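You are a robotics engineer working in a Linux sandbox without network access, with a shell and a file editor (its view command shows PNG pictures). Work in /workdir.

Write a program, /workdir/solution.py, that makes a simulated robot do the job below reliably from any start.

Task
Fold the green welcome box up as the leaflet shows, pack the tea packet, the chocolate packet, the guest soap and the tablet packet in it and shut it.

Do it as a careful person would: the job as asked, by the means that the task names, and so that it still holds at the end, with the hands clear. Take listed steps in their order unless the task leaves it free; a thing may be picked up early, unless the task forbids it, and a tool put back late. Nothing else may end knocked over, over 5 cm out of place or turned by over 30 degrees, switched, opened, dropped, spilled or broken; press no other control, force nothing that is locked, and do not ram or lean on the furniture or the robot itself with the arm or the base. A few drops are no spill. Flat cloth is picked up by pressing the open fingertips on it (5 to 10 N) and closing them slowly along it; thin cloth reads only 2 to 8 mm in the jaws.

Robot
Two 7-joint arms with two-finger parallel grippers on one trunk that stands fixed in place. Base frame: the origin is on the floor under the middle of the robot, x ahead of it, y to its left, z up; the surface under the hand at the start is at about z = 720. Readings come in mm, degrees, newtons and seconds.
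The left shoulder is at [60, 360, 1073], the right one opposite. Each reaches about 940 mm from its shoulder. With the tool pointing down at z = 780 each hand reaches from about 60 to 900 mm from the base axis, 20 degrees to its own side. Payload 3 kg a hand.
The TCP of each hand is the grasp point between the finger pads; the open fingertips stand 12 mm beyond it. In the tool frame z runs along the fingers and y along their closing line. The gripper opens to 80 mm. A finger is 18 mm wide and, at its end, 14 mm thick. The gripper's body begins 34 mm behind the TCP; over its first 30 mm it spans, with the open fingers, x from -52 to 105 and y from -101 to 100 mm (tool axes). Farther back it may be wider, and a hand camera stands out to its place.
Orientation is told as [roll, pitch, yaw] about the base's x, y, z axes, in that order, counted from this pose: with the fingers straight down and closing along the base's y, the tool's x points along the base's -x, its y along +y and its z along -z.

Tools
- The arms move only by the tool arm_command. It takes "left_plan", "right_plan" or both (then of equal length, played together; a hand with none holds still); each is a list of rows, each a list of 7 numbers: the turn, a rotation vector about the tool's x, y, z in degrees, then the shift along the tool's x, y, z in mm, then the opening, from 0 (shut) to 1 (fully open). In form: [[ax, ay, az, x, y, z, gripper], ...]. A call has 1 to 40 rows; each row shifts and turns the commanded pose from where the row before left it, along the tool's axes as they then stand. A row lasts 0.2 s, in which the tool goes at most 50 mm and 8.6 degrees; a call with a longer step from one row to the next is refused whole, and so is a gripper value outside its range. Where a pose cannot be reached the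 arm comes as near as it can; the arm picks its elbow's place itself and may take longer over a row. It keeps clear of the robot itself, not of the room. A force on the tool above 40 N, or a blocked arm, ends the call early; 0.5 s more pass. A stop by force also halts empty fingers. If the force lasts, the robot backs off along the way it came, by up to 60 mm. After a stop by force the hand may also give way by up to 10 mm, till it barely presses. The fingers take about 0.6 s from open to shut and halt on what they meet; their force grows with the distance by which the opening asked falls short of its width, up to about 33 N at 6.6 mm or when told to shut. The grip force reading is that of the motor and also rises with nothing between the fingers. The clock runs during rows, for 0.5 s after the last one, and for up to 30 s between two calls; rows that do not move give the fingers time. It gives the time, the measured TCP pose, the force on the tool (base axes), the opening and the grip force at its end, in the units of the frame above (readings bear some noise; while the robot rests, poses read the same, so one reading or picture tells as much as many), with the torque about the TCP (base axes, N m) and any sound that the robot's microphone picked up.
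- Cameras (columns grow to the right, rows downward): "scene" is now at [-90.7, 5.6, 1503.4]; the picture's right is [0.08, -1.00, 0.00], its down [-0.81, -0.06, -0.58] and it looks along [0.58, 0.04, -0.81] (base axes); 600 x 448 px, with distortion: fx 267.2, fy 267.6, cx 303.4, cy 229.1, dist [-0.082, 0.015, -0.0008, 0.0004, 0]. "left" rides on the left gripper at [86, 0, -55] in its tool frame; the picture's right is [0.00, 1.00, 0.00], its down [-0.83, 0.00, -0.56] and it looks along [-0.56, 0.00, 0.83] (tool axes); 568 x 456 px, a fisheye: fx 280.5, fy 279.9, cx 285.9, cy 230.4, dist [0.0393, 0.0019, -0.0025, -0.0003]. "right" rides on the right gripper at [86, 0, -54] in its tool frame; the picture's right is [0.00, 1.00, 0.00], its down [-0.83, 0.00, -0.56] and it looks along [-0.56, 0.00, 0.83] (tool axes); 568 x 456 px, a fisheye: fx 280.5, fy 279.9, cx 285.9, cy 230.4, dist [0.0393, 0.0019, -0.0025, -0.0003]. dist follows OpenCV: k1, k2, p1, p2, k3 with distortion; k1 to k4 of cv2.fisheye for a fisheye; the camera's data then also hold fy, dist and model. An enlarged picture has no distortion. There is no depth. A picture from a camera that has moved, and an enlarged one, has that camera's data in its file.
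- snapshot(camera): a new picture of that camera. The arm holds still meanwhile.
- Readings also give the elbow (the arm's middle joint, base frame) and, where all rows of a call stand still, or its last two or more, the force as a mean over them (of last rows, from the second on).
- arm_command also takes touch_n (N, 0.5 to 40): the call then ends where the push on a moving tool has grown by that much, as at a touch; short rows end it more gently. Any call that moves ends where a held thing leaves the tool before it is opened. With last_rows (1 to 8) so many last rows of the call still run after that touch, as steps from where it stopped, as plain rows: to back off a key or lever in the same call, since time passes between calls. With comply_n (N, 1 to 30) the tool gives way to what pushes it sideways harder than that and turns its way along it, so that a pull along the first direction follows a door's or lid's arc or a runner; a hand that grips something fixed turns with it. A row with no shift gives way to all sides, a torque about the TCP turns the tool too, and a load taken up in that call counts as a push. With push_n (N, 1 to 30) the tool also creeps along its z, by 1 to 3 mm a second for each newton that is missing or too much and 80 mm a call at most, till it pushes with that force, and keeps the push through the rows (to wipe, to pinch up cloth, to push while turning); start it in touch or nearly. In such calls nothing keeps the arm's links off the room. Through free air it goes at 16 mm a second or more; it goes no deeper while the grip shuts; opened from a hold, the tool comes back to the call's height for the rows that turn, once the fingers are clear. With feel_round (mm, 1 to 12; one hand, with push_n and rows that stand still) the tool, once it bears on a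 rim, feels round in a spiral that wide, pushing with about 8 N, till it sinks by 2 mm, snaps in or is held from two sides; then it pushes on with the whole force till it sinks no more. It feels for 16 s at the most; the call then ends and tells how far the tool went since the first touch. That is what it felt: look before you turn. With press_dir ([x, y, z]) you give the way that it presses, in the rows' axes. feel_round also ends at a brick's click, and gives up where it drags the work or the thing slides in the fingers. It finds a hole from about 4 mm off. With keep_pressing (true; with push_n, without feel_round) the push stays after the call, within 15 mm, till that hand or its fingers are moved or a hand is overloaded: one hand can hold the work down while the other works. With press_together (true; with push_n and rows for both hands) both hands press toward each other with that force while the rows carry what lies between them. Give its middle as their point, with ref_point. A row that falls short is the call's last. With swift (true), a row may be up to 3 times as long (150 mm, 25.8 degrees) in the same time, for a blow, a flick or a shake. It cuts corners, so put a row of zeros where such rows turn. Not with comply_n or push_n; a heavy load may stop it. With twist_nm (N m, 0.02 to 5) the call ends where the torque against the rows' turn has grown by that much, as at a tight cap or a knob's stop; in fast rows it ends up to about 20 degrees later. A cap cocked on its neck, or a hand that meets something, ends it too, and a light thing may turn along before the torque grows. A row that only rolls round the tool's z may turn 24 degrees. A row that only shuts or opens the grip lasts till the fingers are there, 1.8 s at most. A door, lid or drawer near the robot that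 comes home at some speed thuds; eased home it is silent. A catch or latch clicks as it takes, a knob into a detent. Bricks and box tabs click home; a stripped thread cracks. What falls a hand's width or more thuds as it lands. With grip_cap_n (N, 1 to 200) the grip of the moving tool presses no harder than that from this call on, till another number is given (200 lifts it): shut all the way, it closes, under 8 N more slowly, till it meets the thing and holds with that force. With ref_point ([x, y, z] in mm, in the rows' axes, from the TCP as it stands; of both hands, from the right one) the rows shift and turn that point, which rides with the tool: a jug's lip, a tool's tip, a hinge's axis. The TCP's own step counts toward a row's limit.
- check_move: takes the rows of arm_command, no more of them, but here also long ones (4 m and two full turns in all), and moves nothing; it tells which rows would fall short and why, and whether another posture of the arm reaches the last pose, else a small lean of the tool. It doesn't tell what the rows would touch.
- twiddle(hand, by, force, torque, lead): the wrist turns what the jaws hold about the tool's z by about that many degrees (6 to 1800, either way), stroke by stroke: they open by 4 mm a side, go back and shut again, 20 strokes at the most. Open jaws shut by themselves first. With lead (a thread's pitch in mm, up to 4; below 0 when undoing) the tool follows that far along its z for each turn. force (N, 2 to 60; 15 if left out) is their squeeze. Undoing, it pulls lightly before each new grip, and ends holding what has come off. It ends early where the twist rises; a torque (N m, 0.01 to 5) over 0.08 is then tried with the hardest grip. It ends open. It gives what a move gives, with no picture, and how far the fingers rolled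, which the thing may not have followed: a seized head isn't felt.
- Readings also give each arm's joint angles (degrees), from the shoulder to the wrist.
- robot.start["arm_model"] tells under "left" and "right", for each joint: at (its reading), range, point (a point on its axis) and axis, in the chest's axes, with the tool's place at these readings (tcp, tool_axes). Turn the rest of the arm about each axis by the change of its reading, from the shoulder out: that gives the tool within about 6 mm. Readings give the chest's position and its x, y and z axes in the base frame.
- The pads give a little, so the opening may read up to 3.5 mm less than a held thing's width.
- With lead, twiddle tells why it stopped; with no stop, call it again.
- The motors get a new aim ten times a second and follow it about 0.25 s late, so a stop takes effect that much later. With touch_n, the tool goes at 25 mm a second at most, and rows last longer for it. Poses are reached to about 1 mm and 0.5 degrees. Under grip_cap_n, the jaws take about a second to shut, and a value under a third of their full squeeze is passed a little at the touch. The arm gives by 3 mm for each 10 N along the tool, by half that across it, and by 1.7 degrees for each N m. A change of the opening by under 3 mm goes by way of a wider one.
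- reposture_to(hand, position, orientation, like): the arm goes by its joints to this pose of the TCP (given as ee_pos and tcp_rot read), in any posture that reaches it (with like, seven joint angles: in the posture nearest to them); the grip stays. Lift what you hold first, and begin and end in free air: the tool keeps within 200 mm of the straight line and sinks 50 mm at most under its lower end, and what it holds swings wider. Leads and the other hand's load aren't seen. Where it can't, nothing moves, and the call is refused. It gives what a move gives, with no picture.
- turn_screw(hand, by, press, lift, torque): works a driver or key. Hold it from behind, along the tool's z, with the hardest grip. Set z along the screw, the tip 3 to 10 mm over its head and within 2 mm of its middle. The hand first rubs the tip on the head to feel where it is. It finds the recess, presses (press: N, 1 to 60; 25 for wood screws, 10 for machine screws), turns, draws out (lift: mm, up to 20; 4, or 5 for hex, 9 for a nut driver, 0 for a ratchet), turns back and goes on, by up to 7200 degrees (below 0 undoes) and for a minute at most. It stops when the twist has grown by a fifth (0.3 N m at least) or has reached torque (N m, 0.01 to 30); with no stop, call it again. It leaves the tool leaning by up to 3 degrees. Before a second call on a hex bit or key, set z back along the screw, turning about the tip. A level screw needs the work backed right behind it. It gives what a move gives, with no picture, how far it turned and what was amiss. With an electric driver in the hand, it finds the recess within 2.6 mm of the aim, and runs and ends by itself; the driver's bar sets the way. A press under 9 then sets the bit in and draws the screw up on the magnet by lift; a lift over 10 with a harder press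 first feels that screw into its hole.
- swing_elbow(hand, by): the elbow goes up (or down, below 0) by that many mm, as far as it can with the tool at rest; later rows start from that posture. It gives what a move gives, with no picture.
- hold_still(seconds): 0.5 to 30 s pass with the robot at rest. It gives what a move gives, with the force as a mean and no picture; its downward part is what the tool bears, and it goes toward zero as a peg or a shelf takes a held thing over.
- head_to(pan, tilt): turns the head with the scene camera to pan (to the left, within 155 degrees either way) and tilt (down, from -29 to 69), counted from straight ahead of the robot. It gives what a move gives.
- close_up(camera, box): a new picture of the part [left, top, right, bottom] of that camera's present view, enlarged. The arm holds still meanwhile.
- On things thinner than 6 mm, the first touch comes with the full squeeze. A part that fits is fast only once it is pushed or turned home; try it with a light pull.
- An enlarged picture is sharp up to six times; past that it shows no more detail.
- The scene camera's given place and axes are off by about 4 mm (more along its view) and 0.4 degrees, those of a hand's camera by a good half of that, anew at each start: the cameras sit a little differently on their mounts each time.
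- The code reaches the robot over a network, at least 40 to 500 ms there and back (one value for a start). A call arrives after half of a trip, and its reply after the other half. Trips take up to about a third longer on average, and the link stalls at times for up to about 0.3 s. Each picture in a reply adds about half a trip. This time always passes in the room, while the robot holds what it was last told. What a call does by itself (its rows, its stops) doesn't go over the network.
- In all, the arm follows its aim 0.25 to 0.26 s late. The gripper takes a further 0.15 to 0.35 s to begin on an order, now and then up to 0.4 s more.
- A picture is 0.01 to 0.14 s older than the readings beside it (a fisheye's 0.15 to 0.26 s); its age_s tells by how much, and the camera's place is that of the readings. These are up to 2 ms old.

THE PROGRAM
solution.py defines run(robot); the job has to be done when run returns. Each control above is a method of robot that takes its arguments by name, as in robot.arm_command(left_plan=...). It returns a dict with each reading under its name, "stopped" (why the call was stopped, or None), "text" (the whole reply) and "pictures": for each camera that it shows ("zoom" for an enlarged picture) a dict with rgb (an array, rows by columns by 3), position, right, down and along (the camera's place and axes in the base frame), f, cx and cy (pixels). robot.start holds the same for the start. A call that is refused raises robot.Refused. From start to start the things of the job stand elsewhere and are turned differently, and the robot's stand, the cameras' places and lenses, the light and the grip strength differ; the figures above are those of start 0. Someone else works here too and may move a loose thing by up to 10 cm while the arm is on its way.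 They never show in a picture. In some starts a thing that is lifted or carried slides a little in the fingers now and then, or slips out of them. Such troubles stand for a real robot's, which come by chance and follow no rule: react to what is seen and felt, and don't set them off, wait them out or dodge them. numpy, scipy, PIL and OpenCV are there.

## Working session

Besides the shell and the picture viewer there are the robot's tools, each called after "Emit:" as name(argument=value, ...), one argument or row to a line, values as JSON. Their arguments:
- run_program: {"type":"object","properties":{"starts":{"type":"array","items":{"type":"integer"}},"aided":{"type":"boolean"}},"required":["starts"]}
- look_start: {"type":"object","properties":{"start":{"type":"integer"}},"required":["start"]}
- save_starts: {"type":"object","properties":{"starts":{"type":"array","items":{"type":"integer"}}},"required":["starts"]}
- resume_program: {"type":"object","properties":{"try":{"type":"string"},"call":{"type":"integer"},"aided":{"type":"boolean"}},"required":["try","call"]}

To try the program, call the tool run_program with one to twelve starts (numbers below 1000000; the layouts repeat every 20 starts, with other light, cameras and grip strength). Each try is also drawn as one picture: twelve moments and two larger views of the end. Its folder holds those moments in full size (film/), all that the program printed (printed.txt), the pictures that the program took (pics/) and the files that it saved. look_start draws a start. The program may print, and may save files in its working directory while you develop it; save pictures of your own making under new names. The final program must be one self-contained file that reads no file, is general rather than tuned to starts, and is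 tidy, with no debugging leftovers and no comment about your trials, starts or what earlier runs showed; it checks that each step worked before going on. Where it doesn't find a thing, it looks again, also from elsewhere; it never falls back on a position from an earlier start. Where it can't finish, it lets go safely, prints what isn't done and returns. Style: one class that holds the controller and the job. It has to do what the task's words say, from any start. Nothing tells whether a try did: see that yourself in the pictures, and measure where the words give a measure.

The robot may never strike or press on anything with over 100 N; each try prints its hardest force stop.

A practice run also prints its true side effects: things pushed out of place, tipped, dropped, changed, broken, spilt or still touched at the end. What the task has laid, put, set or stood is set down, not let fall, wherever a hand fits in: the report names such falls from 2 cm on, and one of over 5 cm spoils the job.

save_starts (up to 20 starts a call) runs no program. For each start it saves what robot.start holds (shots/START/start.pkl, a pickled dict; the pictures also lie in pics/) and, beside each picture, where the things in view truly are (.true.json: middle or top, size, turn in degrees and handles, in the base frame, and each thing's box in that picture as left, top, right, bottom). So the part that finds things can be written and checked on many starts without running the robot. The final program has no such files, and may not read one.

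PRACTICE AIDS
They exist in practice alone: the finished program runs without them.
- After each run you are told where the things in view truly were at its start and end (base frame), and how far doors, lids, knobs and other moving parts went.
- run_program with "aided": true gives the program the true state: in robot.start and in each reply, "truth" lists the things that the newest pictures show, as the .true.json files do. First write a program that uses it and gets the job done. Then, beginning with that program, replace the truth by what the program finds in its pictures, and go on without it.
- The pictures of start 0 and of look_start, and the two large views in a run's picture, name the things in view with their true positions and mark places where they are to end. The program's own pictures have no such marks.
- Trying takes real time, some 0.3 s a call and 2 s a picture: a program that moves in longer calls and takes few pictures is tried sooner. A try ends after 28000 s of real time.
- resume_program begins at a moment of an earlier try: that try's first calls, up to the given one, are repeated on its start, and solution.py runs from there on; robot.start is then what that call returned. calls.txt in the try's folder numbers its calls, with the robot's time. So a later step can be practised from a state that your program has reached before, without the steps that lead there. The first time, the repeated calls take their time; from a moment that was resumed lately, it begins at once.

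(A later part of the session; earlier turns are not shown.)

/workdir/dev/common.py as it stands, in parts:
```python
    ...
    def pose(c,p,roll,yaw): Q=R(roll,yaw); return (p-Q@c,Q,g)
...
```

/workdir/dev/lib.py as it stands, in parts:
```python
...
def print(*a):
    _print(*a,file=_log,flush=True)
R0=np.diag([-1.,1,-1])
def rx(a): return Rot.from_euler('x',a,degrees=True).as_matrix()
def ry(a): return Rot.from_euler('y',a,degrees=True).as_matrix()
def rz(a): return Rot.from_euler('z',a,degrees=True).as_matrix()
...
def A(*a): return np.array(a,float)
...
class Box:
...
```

```bash
cd /workdir/dev; cat geo.py | head -60; cat rect.py | head -40; ls ../runs/041_start0/film; tail -1 ../runs/041_start0/calls.txt; python3 -c "
from PIL import Image
im=Image.open('../runs/041_start0/film.png'); print(im.size)"
```

```text
import json,glob,numpy as np,collections
from scipy.optimize import least_squares
D=[]
for s in range(20):
    th={}
    for f in glob.glob(f'../shots/{s}/pics/*.true.json'):
        for t in json.load(open(f))['things']: th[t['name'].replace('green welcome box ','')]=t
    D.append(th)
keys=sorted({(n,k) for th in D for n,t in th.items() if 'axis' in t for k in ('pivot','centre')})
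def res(x):
    P=x[:60].reshape(20,3); Q=x[60:].reshape(-1,2); r=[]
    for s,th in enumerate(D):
        c=th['green welcome box']; r+= [P[s,0]-c['centre'][0],P[s,1]-c['centre'][1],(P[s,2]-c['yaw']-90)]
        a=np.radians(P[s,2]); R=np.array([[np.cos(a),-np.sin(a)],[np.sin(a),np.cos(a)]])
        for i,(n,k) in enumerate(keys):
            if n in th: r+=list(P[s,:2]+R@Q[i]-th[n][k][:2])
    return np.array(r)
x0=np.r_[np.array([[*th['green welcome box']['centre'][:2],th['green welcome box']['yaw']+90] for th in D]).ravel(),np.zeros(len(keys)*2)]
o=least_squares(res,x0); print(np.std(o.fun))
for i,(n,k) in enumerate(keys):
    if k=='pivot': print(n,sum(n in th for th in D),'pivot',o.x[60+2*i:62+2*i].round(1),'centre',o.x[58+2*i:60+2*i].round(1))
np.save('poses.npy',o.x[:60].reshape(20,3)); print(o.x[:3])
from lib import *
import glob
S=3
us=np.arange(-130,290,1/S); vs=np.arange(-240,240,1/S)
V,U=np.meshgrid(vs,us)
a=np.radians(1.45)
X=365.0+U*np.cos(a)-V*np.sin(a); Y=24.7+U*np.sin(a)+V*np.cos(a)
P=np.c_[X.ravel(),Y.ravel(),np.full(X.size,723)]
out=np.zeros(X.shape+(3,),np.uint8)
for f,m in zip(sorted(glob.glob('../runs/004_start0/0[123]_top.pkl')),[(V<0)&(U<70),(V>=0)&(U<70),U>=70]):
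    c=pickle.load(open(f,'rb')); q=project(c,P).astype(np.float32).reshape(X.shape+(2,))
    im=cv2.remap(c['rgb'],q[...,0],q[...,1],cv2.INTER_CUBIC); out[m]=im[m]
    print(c['f'],c['cx'],c['cy'],c['rgb'].shape)
out=np.clip(out.astype(float)*1.3,0,255).astype(np.uint8)
np.save('rect.npy',out)
for u in range(-120,290,20):
    y=int((u+130)*S); cv2.line(out,(0,y),(15,y),(255,0,0),1); cv2.putText(out,str(u),(16,y+4),0,.4,(255,0,0))
for v in range(-220,240,20):
    x=int((v+240)*S); cv2.line(out,(x,0),(x,15),(255,0,0),1); cv2.putText(out,str(v),(x-12,26),0,.4,(255,0,0))
Image.fromarray(out).save('../all.png')
im=np.load('rect.npy').astype(float); g=(im[...,1]-im[...,0])>15
def edges(l,ax): return [round(float(ax[i])+.17,1) for i in np.nonzero(l[1:]!=l[:-1])[0]]
for u in [-112,-108,-100,-95,-80,-62,-58,-55,-52,-45,-30,0,30,45,52,55,58,62,80,95,100,108,112,118,122,130,140,150,160,170,190,205,212,218,224,230,250,262,268,272,274]: print('u',u,edges(g[int((u+130)*S)],vs))
for v in [0,30,80,93,110,120,140,155,170,215]: print('v',v,edges(g[:,int((v+240)*S)],us),edges(g[:,int((-v+240)*S)],us))
00_144s.png
01_144s.png
02_152s.png
03_152s.png
04_152s.png
05_152s.png
06_165s.png
07_165s.png
08_165s.png
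09_165s.png
10_169s.png
11_169s.png
80 169.0 s arm_command
(1280, 1000)
```

View /workdir/runs/041_start0/film.png

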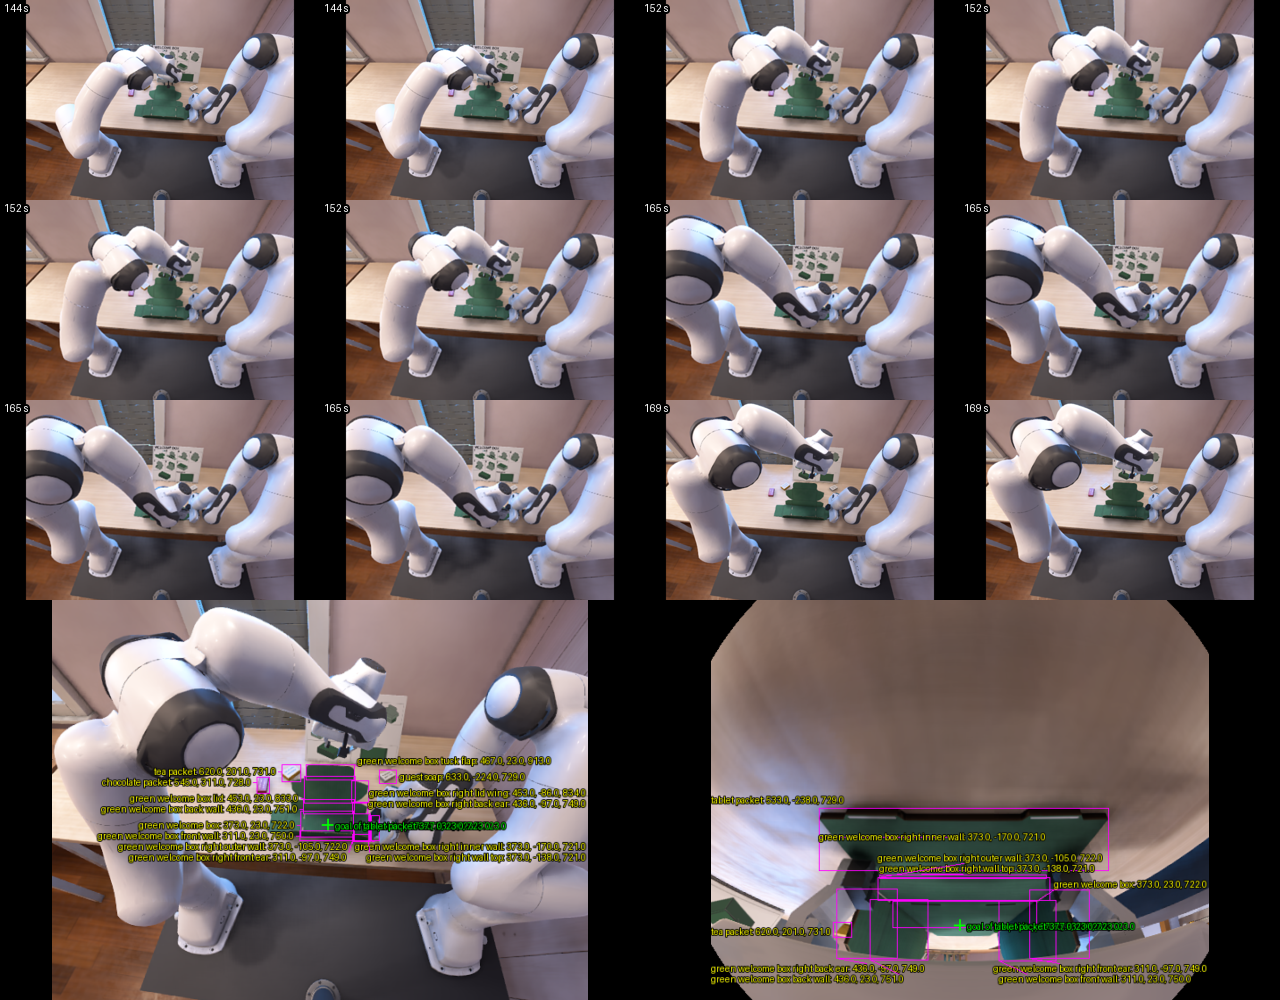

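```bash
cd /workdir/dev; cat > geom.py <<'E'
import numpy as np, cv2
from lib import *
def mirror(P,su=1,sv=1): return [(su*u,sv*v) for u,v in P]
def rect(u0,u1,v0,v1): return [(u0,v0),(u1,v0),(u1,v1),(u0,v1)]
EAR=[(59,95),(59,145.5),(98,145.5),(112,122),(112,95)]
WING=[(118,87),(122,100),(130,111),(140,120),(150,127),(160,133),(163,135),(198,135),(215,87)]
PAN={'front':(None,'u',-56.5,rect(-114.9,-56.5,-95.5,95.5)),'back':(None,'u',56.5,rect(56.5,115.5,-95.5,95.5)),
 'lid':('back','u',115.5,rect(115.5,225,-86,86)),'flap':('lid','u',225,rect(225,277.4,-81,81))}
for n,s in (('L',1),('R',-1)):
    PAN['fe'+n]=('front','v',95*s,mirror(EAR,-1,s)); PAN['be'+n]=('back','v',95*s,mirror(EAR,1,s)); PAN['w'+n]=('lid','v',87*s,mirror(WING,1,s))
    PAN['o'+n]=(None,'v',98.3*s,rect(-56.5,56.5,98.3*s,157.4*s)); PAN['t'+n]=('o'+n,'v',157.4*s,rect(-52.5,52.5,157.4*s,164.15*s)); PAN['i'+n]=('t'+n,'v',164.15*s,rect(-52,52,164.15*s,221*s))
def samp(P,d=2.):
    P=np.array(P,float); out=[]
    for a,b in zip(P,np.roll(P,-1,0)): out+=list(np.linspace(a,b,int(np.linalg.norm(b-a)/d)+2))
    lo,hi=P.min(0),P.max(0)
    out+=[(u,v) for u in np.arange(lo[0],hi[0],4) for v in np.arange(lo[1],hi[1],4) if cv2.pointPolygonTest(P.astype(np.float32),(float(u),float(v)),False)>0]
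    return np.c_[np.array(out),np.full(len(out),1.5)]
PTS={k:samp(p[3]) for k,p in PAN.items()}
def frames(ang):
    F={None:(np.eye(3),np.zeros(3))}
    for k,(par,ax,c,_) in PAN.items():
        a=ang.get(k,0)*np.sign(c); R=ry(-a) if ax=='u' else rx(a); o=A(c,0,1.5) if ax=='u' else A(0,c,1.5)
        Rp,tp=F[par]; F[k]=(Rp@R,Rp@(o-R@o)+tp)
    return F
def parts(w):
    h=w/2; out={'body':(-32,32,-101,101,-100,-34),'block':(-52,-30,-18,18,-100,-44),'cam':(70,105,-15,15,-75,-40),'arm':(30,80,-15,15,-100,-60),'wrist':(-50,50,-50,50,-260,-100)}
    for n,s in (('+',1),('-',-1)):
        out['tip'+n]=(-9,9,*sorted((s*h,s*(h+14))),-6.5,12); out['shank'+n]=(-10.5,10.5,*sorted((s*(h+3),s*(h+24))),-34,-6.5)
    return out
def clear(p,R,g,ang,lim=8,skip=()):
    F=frames(ang); out={}; p=p-A(0,0,720)
    for n,bx in parts(80*g).items():
        lo,hi=A(*bx[0::2]),A(*bx[1::2]); c,e=(lo+hi)/2,(hi-lo)/2
        z=p[2]+R[2]@c-np.abs(R[2])@e
        if z<lim: out[n+'/table']=round(z,1)
        for k,P in PTS.items():
            if k in skip: continue
            q=np.abs((P@F[k][0].T+F[k][1]-p)@R-c)-e; d=(np.linalg.norm(np.maximum(q,0),axis=1)+np.minimum(q.max(1),0)).min()-1.5
            if d<lim: out[n+'/'+k]=round(d,1)
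    return {k:float(v) for k,v in out.items()}
def push(p,R,g,ang,k,a0,a1=150):
    """smallest angle >= a0 of panel k at which it is clear of the fingers"""
    for a in np.arange(a0,a1,1.):
        c=clear(p,R,g,dict(ang,**{k:a}),0,[x for x in PTS if x!=k])
        if not any(x.endswith('/'+k) for x in c): return a
    return a1
E
cat > t1.py <<'E'
from geom import *
import builtins; print=builtins.print
from common import sin,cos
E
sed -i '1i import numpy as np' common.py
cat > t1.py <<'E'
from geom import *
import builtins; print=builtins.print
sin=lambda a:np.sin(np.radians(a)); cos=lambda a:np.cos(np.radians(a))
B=Box(0,0,0); ang=dict(front=79,back=78,lid=1,feL=78)
def trace(way,k,ang,n=5):
    a=ang.get(k,0)
    for w0,w1 in zip(way,way[1:]):
        for s in np.linspace(0,1,n+1)[(w0 is not way[0]):]:
            u,v,z,lean,yaw,w=A(*w0)*(1-s)+A(*w1)*s
            R=rz(yaw)@rx(-lean)@rz(90)@R0; sy=np.sign(R[0,1])
            p,R=B.pose((u,v,z),R,(0,sy*w/2,12))
            a=push(p,R,w/80,ang,k,a)
            print(A(u,v,z,lean,yaw,w),a,clear(p,R,w/80,dict(ang,**{k:a}),6,[k]))
trace([(76,132,26,45,0,80),(48,122,26,45,0,80),(26,108,30,45,15,60),(26,85,30,20,45,40),(38,72,24,10,70,20)],'beL',ang,4)
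E
python3 t1.py
```

```text
[ 76. 132.  26.  45.   0.  80.] 0.0 {}
[ 69.  129.5  26.   45.    0.   80. ] 0.0 {}
[ 62. 127.  26.  45.   0.  80.] 8.0 {}
[ 55.  124.5  26.   45.    0.   80. ] 22.0 {}
[ 48. 122.  26.  45.   0.  80.] 37.0 {}
[ 42.5 118.5  27.   45.    3.8  75. ] 51.0 {'tip+/feL': 4.3}
[ 37.  115.   28.   45.    7.5  70. ] 62.0 {'tip+/feL': -2.2}
[ 31.5 111.5  29.   45.   11.2  65. ] 73.0 {'tip+/feL': -6.7, 'shank+/feL': 1.1}
[ 26. 108.  30.  45.  15.  60.] 80.0 {'tip+/feL': -6.8, 'shank+/front': 5.4, 'shank+/feL': -4.9}
[ 26.  102.2  30.   38.8  22.5  55. ] 88.0 {'body/front': 3.5, 'body/feL': 5.2, 'body/wL': 2.0, 'tip+/feL': 1.8, 'shank+/feL': -8.5}
[26.  96.5 30.  32.5 30.  50. ] 101.0 {'body/front': -4.5, 'body/feL': -1.7, 'body/wL': -1.8, 'shank+/feL': 2.4}
[26.  90.8 30.  26.2 37.5 45. ] 111.0 {'body/front': -2.6, 'body/feL': -3.9, 'body/wL': -4.7}
[26. 85. 30. 20. 45. 40.] 119.0 {'body/front': 2.0, 'body/wL': -7.0, 'block/feL': 5.3, 'cam/lid': -0.4}
[29.  81.8 28.5 17.5 51.2 35. ] 127.0 {'body/front': 2.4, 'body/wL': -6.8, 'block/feL': 3.8, 'cam/lid': -8.9}
[32.  78.5 27.  15.  57.5 30. ] 134.0 {'body/front': 3.0, 'body/wL': -6.7, 'cam/lid': -16.5, 'arm/lid': -1.8}
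[35.  75.2 25.5 12.5 63.8 25. ] 144.0 {'body/lid': 5.8, 'body/wL': -6.7, 'cam/lid': -8.9, 'arm/lid': -8.3}
[38. 72. 24. 10. 70. 20.] 150 {'body/lid': 2.0, 'body/wL': -6.7, 'cam/lid': -1.5, 'arm/lid': -15.9, 'wrist/wL': 4.1}
```

```bash
cd /workdir/dev; cat > t2.py <<'E'
from geom import *
import builtins; print=builtins.print
from scipy.optimize import minimize
B=Box(0,0,0); ang=dict(front=79,back=78,lid=1)
def ori(lu,lv,yaw): return ry(lu)@rx(-lv)@rz(yaw)@R0
def pose(e,k,r,h,lu,lv,yaw,ang):
    F=frames(dict(ang,**{k:e}))[k]; R=ori(lu,lv,yaw); n=F[0][:,2]
    c=A(9*np.sign(n@R[:,0]),14*np.sign(n@R[:,1]),12)
    P=F[0]@A((56.5+h)*(1 if k[0]=='b' else -1),95+r,0)+F[1]
    return P+A(0,0,720)-R@c,R
for fe in (0,78):
  ang['feL']=fe; print('front ear',fe); x=A(44,26,-25,10,-20)
  for e in (0,15,30,50,75,100,135):
    def f(x,show=False):
        p,R=pose(e,'beL',*x,ang); c=clear(p,R,0,dict(ang,beL=e),15)
        c={k:v for k,v in c.items() if not(k.startswith(('tip','shank')) and k.endswith('beL'))}
        if show: print(e,x,p+12*R[:,2]-A(0,0,720),{k:v for k,v in c.items() if v<9})
        return sum((15-v)**2 for v in c.values())+5*max(0,x[0]-44)**2+5*max(0,28-x[0])**2+5*max(0,x[1]-32)**2+.003*(x[2]**2+x[3]**2+x[4]**2)+.01*np.sum((x-x0)**2)
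    x0=x.copy(); x=minimize(f,x,method='Nelder-Mead',options=dict(maxfev=250,initial_simplex=np.vstack([x,x+np.diag([-6,5,10,10,-20])]))).x; f(x,True)
E
time python3 t2.py
```

```text
front ear 0
0 [ 45.3  32.3 -29.5  24.3 -12.2] [ 77.3 151.1  34.4] {'body/wL': 6.2}
15 [ 44.   32.  -29.3  24.2  -6. ] [ 65.1 149.8  35.3] {}
30 [ 44.   31.9 -29.1  23.8  -5.3] [ 54.4 145.9  37.3] {}
50 [ 43.4  32.  -25.   25.3 -12.1] [ 44.4 134.7  39.9] {}
75 [ 44.   32.  -13.2  25.5 -14.3] [ 18.4 122.1  33.8] {}
100 [ 43.4  32.1 -12.   11.7 -23.3] [ 19.1 105.   38. ] {}
135 [ 44.6  32.5 -11.1  -0.7   2.2] [22.  78.2 38.4] {}
front ear 78
0 [ 45.1  32.4 -31.4  20.7  -8.2] [ 76.3 151.8  34.8] {'body/wL': 5.6}
15 [ 44.   32.  -30.5  22.1  -4.2] [ 64.6 150.2  35.6] {}
30 [ 44.   31.1 -25.5  20.7   1.1] [ 52.8 147.1  35.5] {}
50 [ 44.   30.8 -25.2  15.9   0.6] [ 40.5 138.   38.7] {}
75 [ 44.   30.7 -19.7  12.1   0.6] [ 31.  121.6  40.5] {}
100 [ 41.9  32.  -11.2   9.2  -0.1] [ 14.2 103.   37.5] {}
135 [ 44.6  32.3 -10.7  -0.8   6.6] [20.9 77.4 38. ] {}
real	0m26.543s
user	0m26.650s
sys	0m0.055s
```

```bash
cd /workdir/dev; cat > t1.py <<'E'
from geom import *
import builtins; print=builtins.print
B=Box(0,0,0); ang=dict(front=79,back=78,lid=1)
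def ori(lu,lv,yaw): return ry(lu)@rx(-lv)@rz(yaw)@R0
def trace(way,k,ang,n=3):
    a=ang.get(k,0)
    for w0,w1 in zip(way,way[1:]):
        for s in np.linspace(0,1,n+1)[(w0 is not way[0]):]:
            u,v,z,lu,lv=A(*w0)*(1-s)+A(*w1)*s
            p,R=B.pose((u,v,z),ori(lu,lv,0))
            a=push(p,R,0,ang,k,a)
            print(A(u,v,z,lu,lv),a,clear(p,R,0,dict(ang,**{k:a}),6,[k]))
trace([(82,170,28,-28,25),(82,149,28,-28,25),(58,143,29,-27,23),(38,130,30,-20,15),(25,108,31,-12,8),(24,90,32,-11,2),(30,76,32,-11,0)],'beL',ang,2)
print()
trace([(-86,170,24,0,0),(-86,145,24,0,0),(-55,140,24,0,0),(-32,125,24,0,0),(-24,100,24,0,0),(-28,80,24,0,0)],'feL',dict(ang,beL=78),2)
E
python3 t1.py
```

```text
[ 82. 170.  28. -28.  25.] 0.0 {'body/wL': -1.8}
[ 82.  159.5  28.  -28.   25. ] 0.0 {'body/wL': -3.8}
[ 82. 149.  28. -28.  25.] 13.0 {'body/lid': 4.8, 'body/wL': -5.7}
[ 70.  146.   28.5 -27.5  24. ] 30.0 {'body/wL': 2.6}
[ 58. 143.  29. -27.  23.] 44.0 {'cam/feL': 2.9}
[ 48.  136.5  29.5 -23.5  19. ] 59.0 {'block/wL': 4.9, 'cam/feL': -5.9}
[ 38. 130.  30. -20.  15.] 72.0 {'cam/feL': -2.6}
[ 31.5 119.   30.5 -16.   11.5] 87.0 {'cam/feL': -0.7}
[ 25. 108.  31. -12.   8.] 105.0 {'cam/feL': 5.4}
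[ 24.5  99.   31.5 -11.5   5. ] 119.0 {'cam/front': 5.8}
[ 24.  90.  32. -11.   2.] 130.0 {}
[ 27.  83.  32. -11.   1.] 137.0 {'cam/front': 5.9}
[ 30.  76.  32. -11.   0.] 145.0 {'block/lid': 4.2, 'block/wL': 4.2, 'cam/front': 5.5}

[-86. 170.  24.   0.   0.] 0.0 {}
[-86.  157.5  24.    0.    0. ] 0.0 {}
[-86. 145.  24.   0.   0.] 0.0 {}
[-70.5 142.5  24.    0.    0. ] 21.0 {}
[-55. 140.  24.   0.   0.] 50.0 {}
[-43.5 132.5  24.    0.    0. ] 71.0 {}
[-32. 125.  24.   0.   0.] 85.0 {}
[-28.  112.5  24.    0.    0. ] 107.0 {}
[-24. 100.  24.   0.   0.] 125.0 {}
[-26.  90.  24.   0.   0.] 139.0 {}
[-28.  80.  24.   0.   0.] 148.0 {}
```

```bash
cd /workdir/dev; cat > t2.py <<'E'
from geom import *
import builtins; print=builtins.print
from scipy.optimize import minimize
B=Box(0,0,0); ang=dict(front=79,back=78,lid=1)
def ori(lu,lv,yaw): return ry(lu)@rx(-lv)@rz(yaw)@R0
def pose(e,k,r,h,lu,lv,yaw,w,ang):
    F=frames(dict(ang,**{k:e}))[k]; R=ori(lu,lv,yaw); n=F[0][:,2]; w=np.clip(w,0,80)
    c=A(9*np.sign(n@R[:,0]),w/2,12)
    P=F[0]@A((56.5+h)*(1 if k[0]=='b' else -1),95+r,0)+F[1]
    return P+A(0,0,720)-R@c,R,w/80
for fe in (0,78):
  ang['feL']=fe; print('front ear',fe); x=A(36,28,0,35,-90,80)
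  for e in (-10,15,35,55,75,95,115,135):
    def f(x,show=False):
        p,R,g=pose(e,'beL',*x,ang); c=clear(p,R,g,dict(ang,beL=e),15)
        c={k:v for k,v in c.items() if k not in('tip+/beL','shank+/beL')}
        if show: print(e,x,p+12*R[:,2]+g*40*R[:,1]-A(0,0,720),{k:v for k,v in c.items() if v<9})
        return sum((15-v)**2 for v in c.values())+5*max(0,x[0]-40)**2+5*max(0,28-x[0])**2+5*max(0,x[1]-32)**2+.003*(x[2]**2+x[3]**2+(x[4]-min(0,e-90))**2)+.01*np.sum((x-x0)**2)+max(0,x[5]-80)**2
    x0=x.copy(); x=minimize(f,x,method='Nelder-Mead',options=dict(maxfev=400,initial_simplex=np.vstack([x,x+np.diag([-6,5,-10,-10,20,-15])]))).x; f(x,True)
E
time python3 t2.py
```

```text
front ear 0
-10 [ 41.2  26.1  -1.7  38.3 -74.9  79.7] [ 72.6 128.5  30.7] {'body/wL': 6.0}
15 [ 40.   27.1  -0.1  29.5 -74.4  77.1] [ 51.  141.6  25.6] {}
35 [ 40.   30.3   3.   28.7 -66.7  74.4] [ 37.8 135.9  31.9] {}
55 [ 40.   28.7   2.   26.7 -56.3  72.3] [ 26.2 125.8  33. ] {}
75 [ 40.   25.9   0.2  23.5 -44.5  72.4] [ 18.  112.6  32.3] {}
95 [ 40.   24.2  -1.4  19.8 -32.2  72.4] [14.8 97.5 31.7] {}
115 [ 40.   24.4  -4.   17.1 -19.9  71.9] [17.1 82.4 31.5] {}
135 [40.6 32.1 -9.3 26.9 -7.8 80.1] [25.4 68.5 37.1] {}
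front ear 78
-10 [ 36.3  24.8   2.   30.9 -93.8  79.9] [ 69.7 138.2  19.5] {}
15 [ 40.   24.2   0.9  29.4 -86.7  80. ] [ 52.2 141.9  22.6] {}
35 [ 40.   22.7   1.3  30.1 -80.3  79.3] [ 38.4 136.3  23.9] {}
55 [ 40.2  24.4  16.2  37.5 -86.6  80. ] [ 28.2 126.4  26.9] {}
75 [ 39.9  27.3  18.1  39.6 -62.3  80. ] [ 19.3 112.9  32.6] {}
95 [ 39.9  26.7   7.3  39.6 -46.9  79.8] [16.4 98.1 32.5] {}
115 [ 40.1  26.5   0.9  40.8 -31.6  80. ] [18.2 83.  32.1] {}
135 [ 40.2  32.9  -3.5  47.4 -21.   80.2] [26.3 69.9 36.9] {}
real	0m48.137s
user	0m48.214s
sys	0m0.075s
```

```bash
cd /workdir; ls; ls dev; cat dev/lib.py
```

```text
__pycache__
all.png
dev
pics
runs
shots
solution.py
start0
common.py
e1.py
e10.py
e11.py
e12.py
e13.py
e14.py
e15.py
e16.py
e17.py
e18.py
e19.py
e2.py
e20.py
e21.py
e22.py
e23.py
e24.py
e3.py
e4.py
e5.py
e6.py
e7.py
e8.py
e9.py
geo.py
geom.py
last.sh
lib.py
mk.sh
poses.npy
rect.npy
rect.py
sheet.py
t1.py
t2.py
import numpy as np, pickle, cv2
from PIL import Image
from scipy.spatial.transform import Rotation as Rot, Slerp
np.set_printoptions(precision=1,suppress=True,linewidth=200)
_log=open('log.txt','w') if __name__!='lib' else None
_print=print
def print(*a):
    _print(*a,file=_log,flush=True)
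R0=np.diag([-1.,1,-1])
def rx(a): return Rot.from_euler('x',a,degrees=True).as_matrix()
def ry(a): return Rot.from_euler('y',a,degrees=True).as_matrix()
def rz(a): return Rot.from_euler('z',a,degrees=True).as_matrix()
def rpy(r,p,y): return rz(y)@ry(p)@rx(r)@R0
def A(*a): return np.array(a,float)
L,Rr='left','right'
class Bot:
    def __init__(s,robot):
        s.r=robot; s.last=robot.start; s.cmd={}; s.g={}; s.n=0; s.k=0; s.truth={}
        for h in (L,Rr):
            s.sync(h); s.g[h]=min(1,max(0,s.last[h+'_grip_width']/80))
            if s.g[h]<.02: s.g[h]=0
        s.note(robot.start)
    def note(s,r):
        if 'left_ee_pos' in r: s.last=r
        s.k+=1
        for t in r.get('truth',[]) or []: s.truth[t['name'].replace('green welcome box ','')]=dict(t,t=s.k)
        return r
    def meas(s,h): return np.array(s.last[h+'_ee_pos'],float), rpy(*s.last[h+'_tcp_rot'])
    def sync(s,h): s.cmd[h]=s.meas(h)
    def F(s,h): return np.array(s.last[h+'_force'])
    def move(s,paths,v=40,w=8,log=None,**kw):
        """paths: hand -> list of (p,R,g); all lists equally long; v mm per row"""
        rows={h:[] for h in paths}; cur={h:s.cmd[h]+(s.g[h],) for h in paths}; poses={h:[] for h in paths}
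        for k in range(max(len(p) for p in paths.values())):
            n=1; tg={}
            for h in paths:
                p,R,g=paths[h][min(k,len(paths[h])-1)]
                p0,Ra,g0=cur[h]
                p=p0 if p is None else np.array(p,float); R=Ra if R is None else R; g=g0 if g is None else g
                tg[h]=(p,R,g)
                n=max(n,int(np.ceil(np.linalg.norm(p-p0)/v-1e-6)),int(np.ceil(np.degrees(Rot.from_matrix(Ra.T@R).magnitude())/w-1e-6)))
            for h in paths:
                p0,Ra,g0=cur[h]; p,R,g=tg[h]; rv=Rot.from_matrix(Ra.T@R).as_rotvec()/n
                Rk=Ra
                for i in range(n):
                    rows[h].append([float(x) for x in (*np.degrees(rv),*(Rk.T@(p-p0)/n),g0+(g-g0)*(i+1)/n)])
                    rows[h][-1][6]=min(1.,max(0.,rows[h][-1][6]))
                    Rk=Rk@Rot.from_rotvec(rv).as_matrix(); poses[h].append((p0+(p-p0)*(i+1)/n,Rk))
                cur[h]=tg[h]
        N=len(next(iter(rows.values())))
        for i in range(0,N,40):
            r=s.note(s.r.arm_command(**{h+'_plan':rows[h][i:i+40] for h in paths},**kw))
            for h in paths:
                j=min(N,i+40)-1; s.cmd[h]=poses[h][j]; s.g[h]=rows[h][j][6]
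            if r['stopped'] or 'push_n' in kw or 'comply_n' in kw:
                for h in paths: s.sync(h)
            if r['stopped']: break
        extra=[l for l in r['text'].split('\n') if not l.startswith(('t:','left_','right_','chest','head pan','left joints','right joints'))]
        if log is not None or extra or r['stopped']:
            print('t%.1f'%r['t'],log or '',*[f"{h[0]} {s.meas(h)[0]} err{s.meas(h)[0]-s.cmd[h][0]} {np.degrees(Rot.from_matrix(s.cmd[h][1].T@s.meas(h)[1]).magnitude()):.1f}d F{s.F(h)} g{r[h+'_grip_width']}" for h in paths],(r['stopped'] or '')[:90].replace('the force on the tool','F'),*[e[:200] for e in extra if e!=r['stopped']])
        return r
    def go(s,h,p=None,R=None,g=None,**kw): return s.move({h:[(p,R,g)]},**kw)
    def by(s,h,d,**kw): return s.go(h,s.cmd[h][0]+np.array(d,float),**kw)
    def keep(s,r,key,name):
        s.n+=1; p=r['pictures'][key]
        pickle.dump(dict(p,truth=r.get('truth')),open(f'{s.n:02d}_{name}.pkl','wb')); Image.fromarray(p['rgb']).save(f'{s.n:02d}_{name}.png'); return p
    def snap(s,cam,name): return s.keep(s.note(s.r.snapshot(camera=cam)),cam,name)
    def zoom(s,cam,box,name): return s.keep(s.note(s.r.close_up(camera=cam,box=[int(b) for b in box])),'zoom',name)
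    def angles(s,*names):
        print('   t%.1f'%s.last['t'],{k:t['now'] for k,t in s.truth.items() if 'now' in t and t['t']==s.k and (abs(t['now'])>0.5 or k in names)}, *[(*t['centre'],t['yaw'],t['tilt']) for k,t in s.truth.items() if k=='green welcome box' and t['t']==s.k])
def project(c,P):
    P=np.atleast_2d(P)-c['position']; x=P@c['right']; y=P@c['down']; z=P@c['along']
    m=c.get('model')
    if m=='fisheye':
        r=np.hypot(x,y); th=np.arctan2(r,z); k=c['dist']; d=th*(1+k[0]*th**2+k[1]*th**4+k[2]*th**6+k[3]*th**8)/np.maximum(r,1e-9); x,y=x*d,y*d
    else:
        x,y=x/z,y/z
        if m=='radial':
            k1,k2,p1,p2,k3=c['dist']; r2=x*x+y*y; d=1+k1*r2+k2*r2**2+k3*r2**3
            x,y=x*d+2*p1*x*y+p2*(r2+2*x*x),y*d+p1*(r2+2*y*y)+2*p2*x*y
    return np.c_[c['f']*x+c['cx'],c.get('fy',c['f'])*y+c['cy']]
def lookat(campos,target,up=(0,0,1)):
    """tool pose whose camera stands at campos and looks at target"""
    al=np.array(target,float)-campos; al/=np.linalg.norm(al)
    dn=np.array(up,float); dn=dn-al*(dn@al); dn/=np.linalg.norm(dn); rt=np.cross(dn,al)
    C=np.array([[0,1,0],[-.8269,0,-.5625],[-.5625,0,.8269]]).T
    R=np.c_[rt,dn,al]@C.T; R=Rot.from_matrix(R).as_matrix()
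    return np.array(campos,float)-R@A(86,0,-55),R

class Box:
    def __init__(s,x,y,yaw): s.o=A(x,y,720); s.R=rz(yaw); s.yaw=yaw
    def P(s,u,v,z): return s.o+s.R@A(u,v,z)
    def T(s,yaw=0,roll=0,pitch=0): return s.R@ry(pitch)@rx(roll)@rz(yaw)@R0
    def pose(s,tip,R,off=(0,0,12)): return s.P(*tip)-R@np.array(off,float),R
def zoomat(b,P,half,name,cam='scene'):
    c=b.r.start['pictures']['scene'] if cam=='scene' else None
    q=project(c,P)[0]; return b.zoom(cam,[q[0]-half,q[1]-half*.75,q[0]+half,q[1]+half*.75],name)
def truebox(b):
    g=[t for k,t in b.truth.items() if 'axis' in t and k in('left outer wall','right outer wall') and t['t']==b.k]
    t=b.truth['green welcome box']; yaw=t['yaw']+90
    return Box(t['centre'][0],t['centre'][1],yaw)
def still(b,h,n=4,log='still'):
    b.move({h:[(None,None,None)]*n}); r=b.last
    print(log,'L',A(*r.get('left_mean force',[0])),'R',A(*r.get('right_mean force',[0])),b.meas(h)[0],'err',b.meas(h)[0]-b.cmd[h][0],'g',r[h+'_grip_width'])
```

```bash
cd /workdir/dev; cat common.py; cat geom.py; cat mk.sh last.sh
```

```text
import numpy as np
import time
S=(None,None,None)
sin=lambda a:np.sin(np.radians(a)); cos=lambda a:np.cos(np.radians(a))
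def steps(a,b,d): return np.linspace(a,b,int(np.ceil(abs(b-a)/d))+1)[1:]
def hold(b,h,B,tip,T,off,n=22,g=1,want=(0,0)):
    b.move({h:[B.pose((tip[0],tip[1],7),T,off)+(g,)]})
    b.by(h,[0,0,-12],v=2,touch_n=3); a=T[:,2]
    F=B.R@A(*want,0)+A(0,0,-n); d=F+(F@a)*a; d/=np.linalg.norm(d); pd=list(T.T@d)
    b.move({h:[S]*3},push_n=float(F@d),keep_pressing=True,log='press',press_dir=pd)
    for k in range(2):
        e=(F+b.F(h))*A(1,1,0)
        if np.linalg.norm(e)<2.5: break
        b.move({h:[(b.cmd[h][0]+e/7,None,None),S,S]},v=.5,push_n=float(F@d),keep_pressing=True,log='trim',press_dir=pd)
def joints(b): print('   J',b.last['left_joint angles'],b.last['right_joint angles'])
def rowsfor(start,poses):
    p0,Ra=start[:2]; out=[]
    for q in poses:
        p,R=q[:2]; g=q[2] if len(q)>2 and q[2] is not None else 1
        out.append([float(x) for x in (*np.degrees(Rot.from_matrix(Ra.T@R).as_rotvec()),*(Ra.T@(p-p0)),g)]); p0,Ra=p,R
    return out
def check(b,paths):
    return b.r.check_move(**{h+'_plan':rowsfor(b.cmd[h],paths[h]) for h in paths})
def press(b,h,B,n=22,want=(-4,0)):
    b.sync(h); T=b.cmd[h][1]; a=T[:,2]
    F=B.R@A(*want,0)+A(0,0,-n); d=F+(F@a)*a; d/=np.linalg.norm(d); pd=list(T.T@d)
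    b.move({h:[S]*3},push_n=float(F@d),keep_pressing=True,log='press',press_dir=pd)
def Rv(ax,a): return Rot.from_rotvec(np.radians(a)*np.array(ax,float)).as_matrix()
def edge_lift(b,P,B,e,n,T0,side,N,h1,path,between=None,W=44):
    """e: edge point (u,v) midway between fingers; n inward unit (u,v); side: +-1, lateral side of corner 1 along t=z x n; path: [(inward,height)] of the edge"""
    n=B.R@A(*n,0); t=np.cross([0,0,1.],n)*side; up=A(0,0,1); hw=W/2+14
    sx=np.sign(n@T0[:,0]); sy=np.sign(t@T0[:,1]); c1=A(9*sx,hw*sy,12); c2=A(9*sx,-hw*sy,12)
    E=B.P(*e,0); g=W/80
    def R(roll,yaw): return Rv(np.cross(t,n),yaw)@Rv(np.cross(t,up),roll)@Rv(np.cross(up,n),1)@T0
    def pose(c,p,roll,yaw): Q=R(roll,yaw); return (p-Q@c,Q,g)
    p1=E+hw*t-4*n
    b.move({P:[pose(c1,p1+25*up,-1.5,2.5)]}); b.sync(P); b.move({P:[pose(c1,p1+3*up,-1.5,2.5),S]},v=10); b.sync(P)
    b.by(P,[0,0,-8],v=.8,touch_n=1.5)
    if between: between()
    b.by(P,2*n+.3*up,v=1); pd=list(b.cmd[P][1].T@n)
    b.move({P:[S]*5},push_n=N,press_dir=pd,log='push'); b.angles()
    p1=b.cmd[P][0]+b.cmd[P][1]@c1; print('corner1',B.R.T@(p1-B.o)); rho=np.degrees(np.arcsin((h1-1.5)/(2*hw)))
    hs=[q[1] for q in path]; ins=[q[0] for q in path]; d1=np.interp(h1,hs,ins)
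    w=[pose(c1,p1+up*h1*s+n*d1*s*s,-1.5+(rho+1.5)*s,2.5) for s in steps(0,1,.25)]
    w.append(pose(c1,p1+up*h1+n*d1,rho,0)); p2=w[-1][0]+w[-1][1]@c2
    w.append(pose(c2,p2,rho,-2))
    b.move({P:w},push_n=N,press_dir=pd,log='hand'); b.angles()
    p2=b.cmd[P][0]+b.cmd[P][1]@c2; print('corner2',B.R.T@(p2-B.o),b.F(Rr))
    return p2,lambda p,roll=rho,yaw=-2:pose(c2,p,roll,yaw),rho
def chain(a,rel,ls):
    th=np.cumsum([a]+list(rel)); return A(sum(l*cos(x) for l,x in zip(ls,th)),sum(l*sin(x) for l,x in zip(ls,th))),th[-1]
import numpy as np, cv2
from lib import *
def mirror(P,su=1,sv=1): return [(su*u,sv*v) for u,v in P]
def rect(u0,u1,v0,v1): return [(u0,v0),(u1,v0),(u1,v1),(u0,v1)]
EAR=[(59,95),(59,145.5),(98,145.5),(112,122),(112,95)]
WING=[(118,87),(122,100),(130,111),(140,120),(150,127),(160,133),(163,135),(198,135),(215,87)]
PAN={'front':(None,'u',-56.5,rect(-114.9,-56.5,-95.5,95.5)),'back':(None,'u',56.5,rect(56.5,115.5,-95.5,95.5)),
 'lid':('back','u',115.5,rect(115.5,225,-86,86)),'flap':('lid','u',225,rect(225,277.4,-81,81))}
for n,s in (('L',1),('R',-1)):
    PAN['fe'+n]=('front','v',95*s,mirror(EAR,-1,s)); PAN['be'+n]=('back','v',95*s,mirror(EAR,1,s)); PAN['w'+n]=('lid','v',87*s,mirror(WING,1,s))
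    PAN['o'+n]=(None,'v',98.3*s,rect(-56.5,56.5,98.3*s,157.4*s)); PAN['t'+n]=('o'+n,'v',157.4*s,rect(-52.5,52.5,157.4*s,164.15*s)); PAN['i'+n]=('t'+n,'v',164.15*s,rect(-52,52,164.15*s,221*s))
def samp(P,d=2.):
    P=np.array(P,float); out=[]
    for a,b in zip(P,np.roll(P,-1,0)): out+=list(np.linspace(a,b,int(np.linalg.norm(b-a)/d)+2))
    lo,hi=P.min(0),P.max(0)
    out+=[(u,v) for u in np.arange(lo[0],hi[0],4) for v in np.arange(lo[1],hi[1],4) if cv2.pointPolygonTest(P.astype(np.float32),(float(u),float(v)),False)>0]
    return np.c_[np.array(out),np.full(len(out),1.5)]
PTS={k:samp(p[3]) for k,p in PAN.items()}
def frames(ang):
    F={None:(np.eye(3),np.zeros(3))}
    for k,(par,ax,c,_) in PAN.items():
        a=ang.get(k,0)*np.sign(c); R=ry(-a) if ax=='u' else rx(a); o=A(c,0,1.5) if ax=='u' else A(0,c,1.5)
        Rp,tp=F[par]; F[k]=(Rp@R,Rp@(o-R@o)+tp)
    return F
def parts(w):
    h=w/2; out={'body':(-32,32,-101,101,-100,-34),'block':(-52,-30,-18,18,-100,-44),'cam':(70,105,-15,15,-75,-40),'arm':(30,80,-15,15,-100,-60),'wrist':(-50,50,-50,50,-260,-100)}
    for n,s in (('+',1),('-',-1)):
        out['tip'+n]=(-9,9,*sorted((s*h,s*(h+14))),-6.5,12); out['shank'+n]=(-10.5,10.5,*sorted((s*(h+3),s*(h+24))),-34,-6.5)
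    return out
def clear(p,R,g,ang,lim=8,skip=()):
    F=frames(ang); out={}; p=p-A(0,0,720)
    for n,bx in parts(80*g).items():
        lo,hi=A(*bx[0::2]),A(*bx[1::2]); c,e=(lo+hi)/2,(hi-lo)/2
        z=p[2]+R[2]@c-np.abs(R[2])@e
        if z<lim: out[n+'/table']=round(z,1)
        for k,P in PTS.items():
            if k in skip: continue
            q=np.abs((P@F[k][0].T+F[k][1]-p)@R-c)-e; d=(np.linalg.norm(np.maximum(q,0),axis=1)+np.minimum(q.max(1),0)).min()-1.5
            if d<lim: out[n+'/'+k]=round(d,1)
    return {k:float(v) for k,v in out.items()}
def push(p,R,g,ang,k,a0,a1=150):
    """smallest angle >= a0 of panel k at which it is clear of the fingers"""
    for a in np.arange(a0,a1,1.):
        c=clear(p,R,g,dict(ang,**{k:a}),0,[x for x in PTS if x!=k])
        if not any(x.endswith('/'+k) for x in c): return a
    return a1
#!/bin/bash
cd /workdir/dev; cat lib.py "$@" > ../solution.py; python3 -m py_compile ../solution.py
#!/bin/bash
d=$(ls -d /workdir/runs/* | tail -1); cat $d/log.txt | cut -c1-330
```

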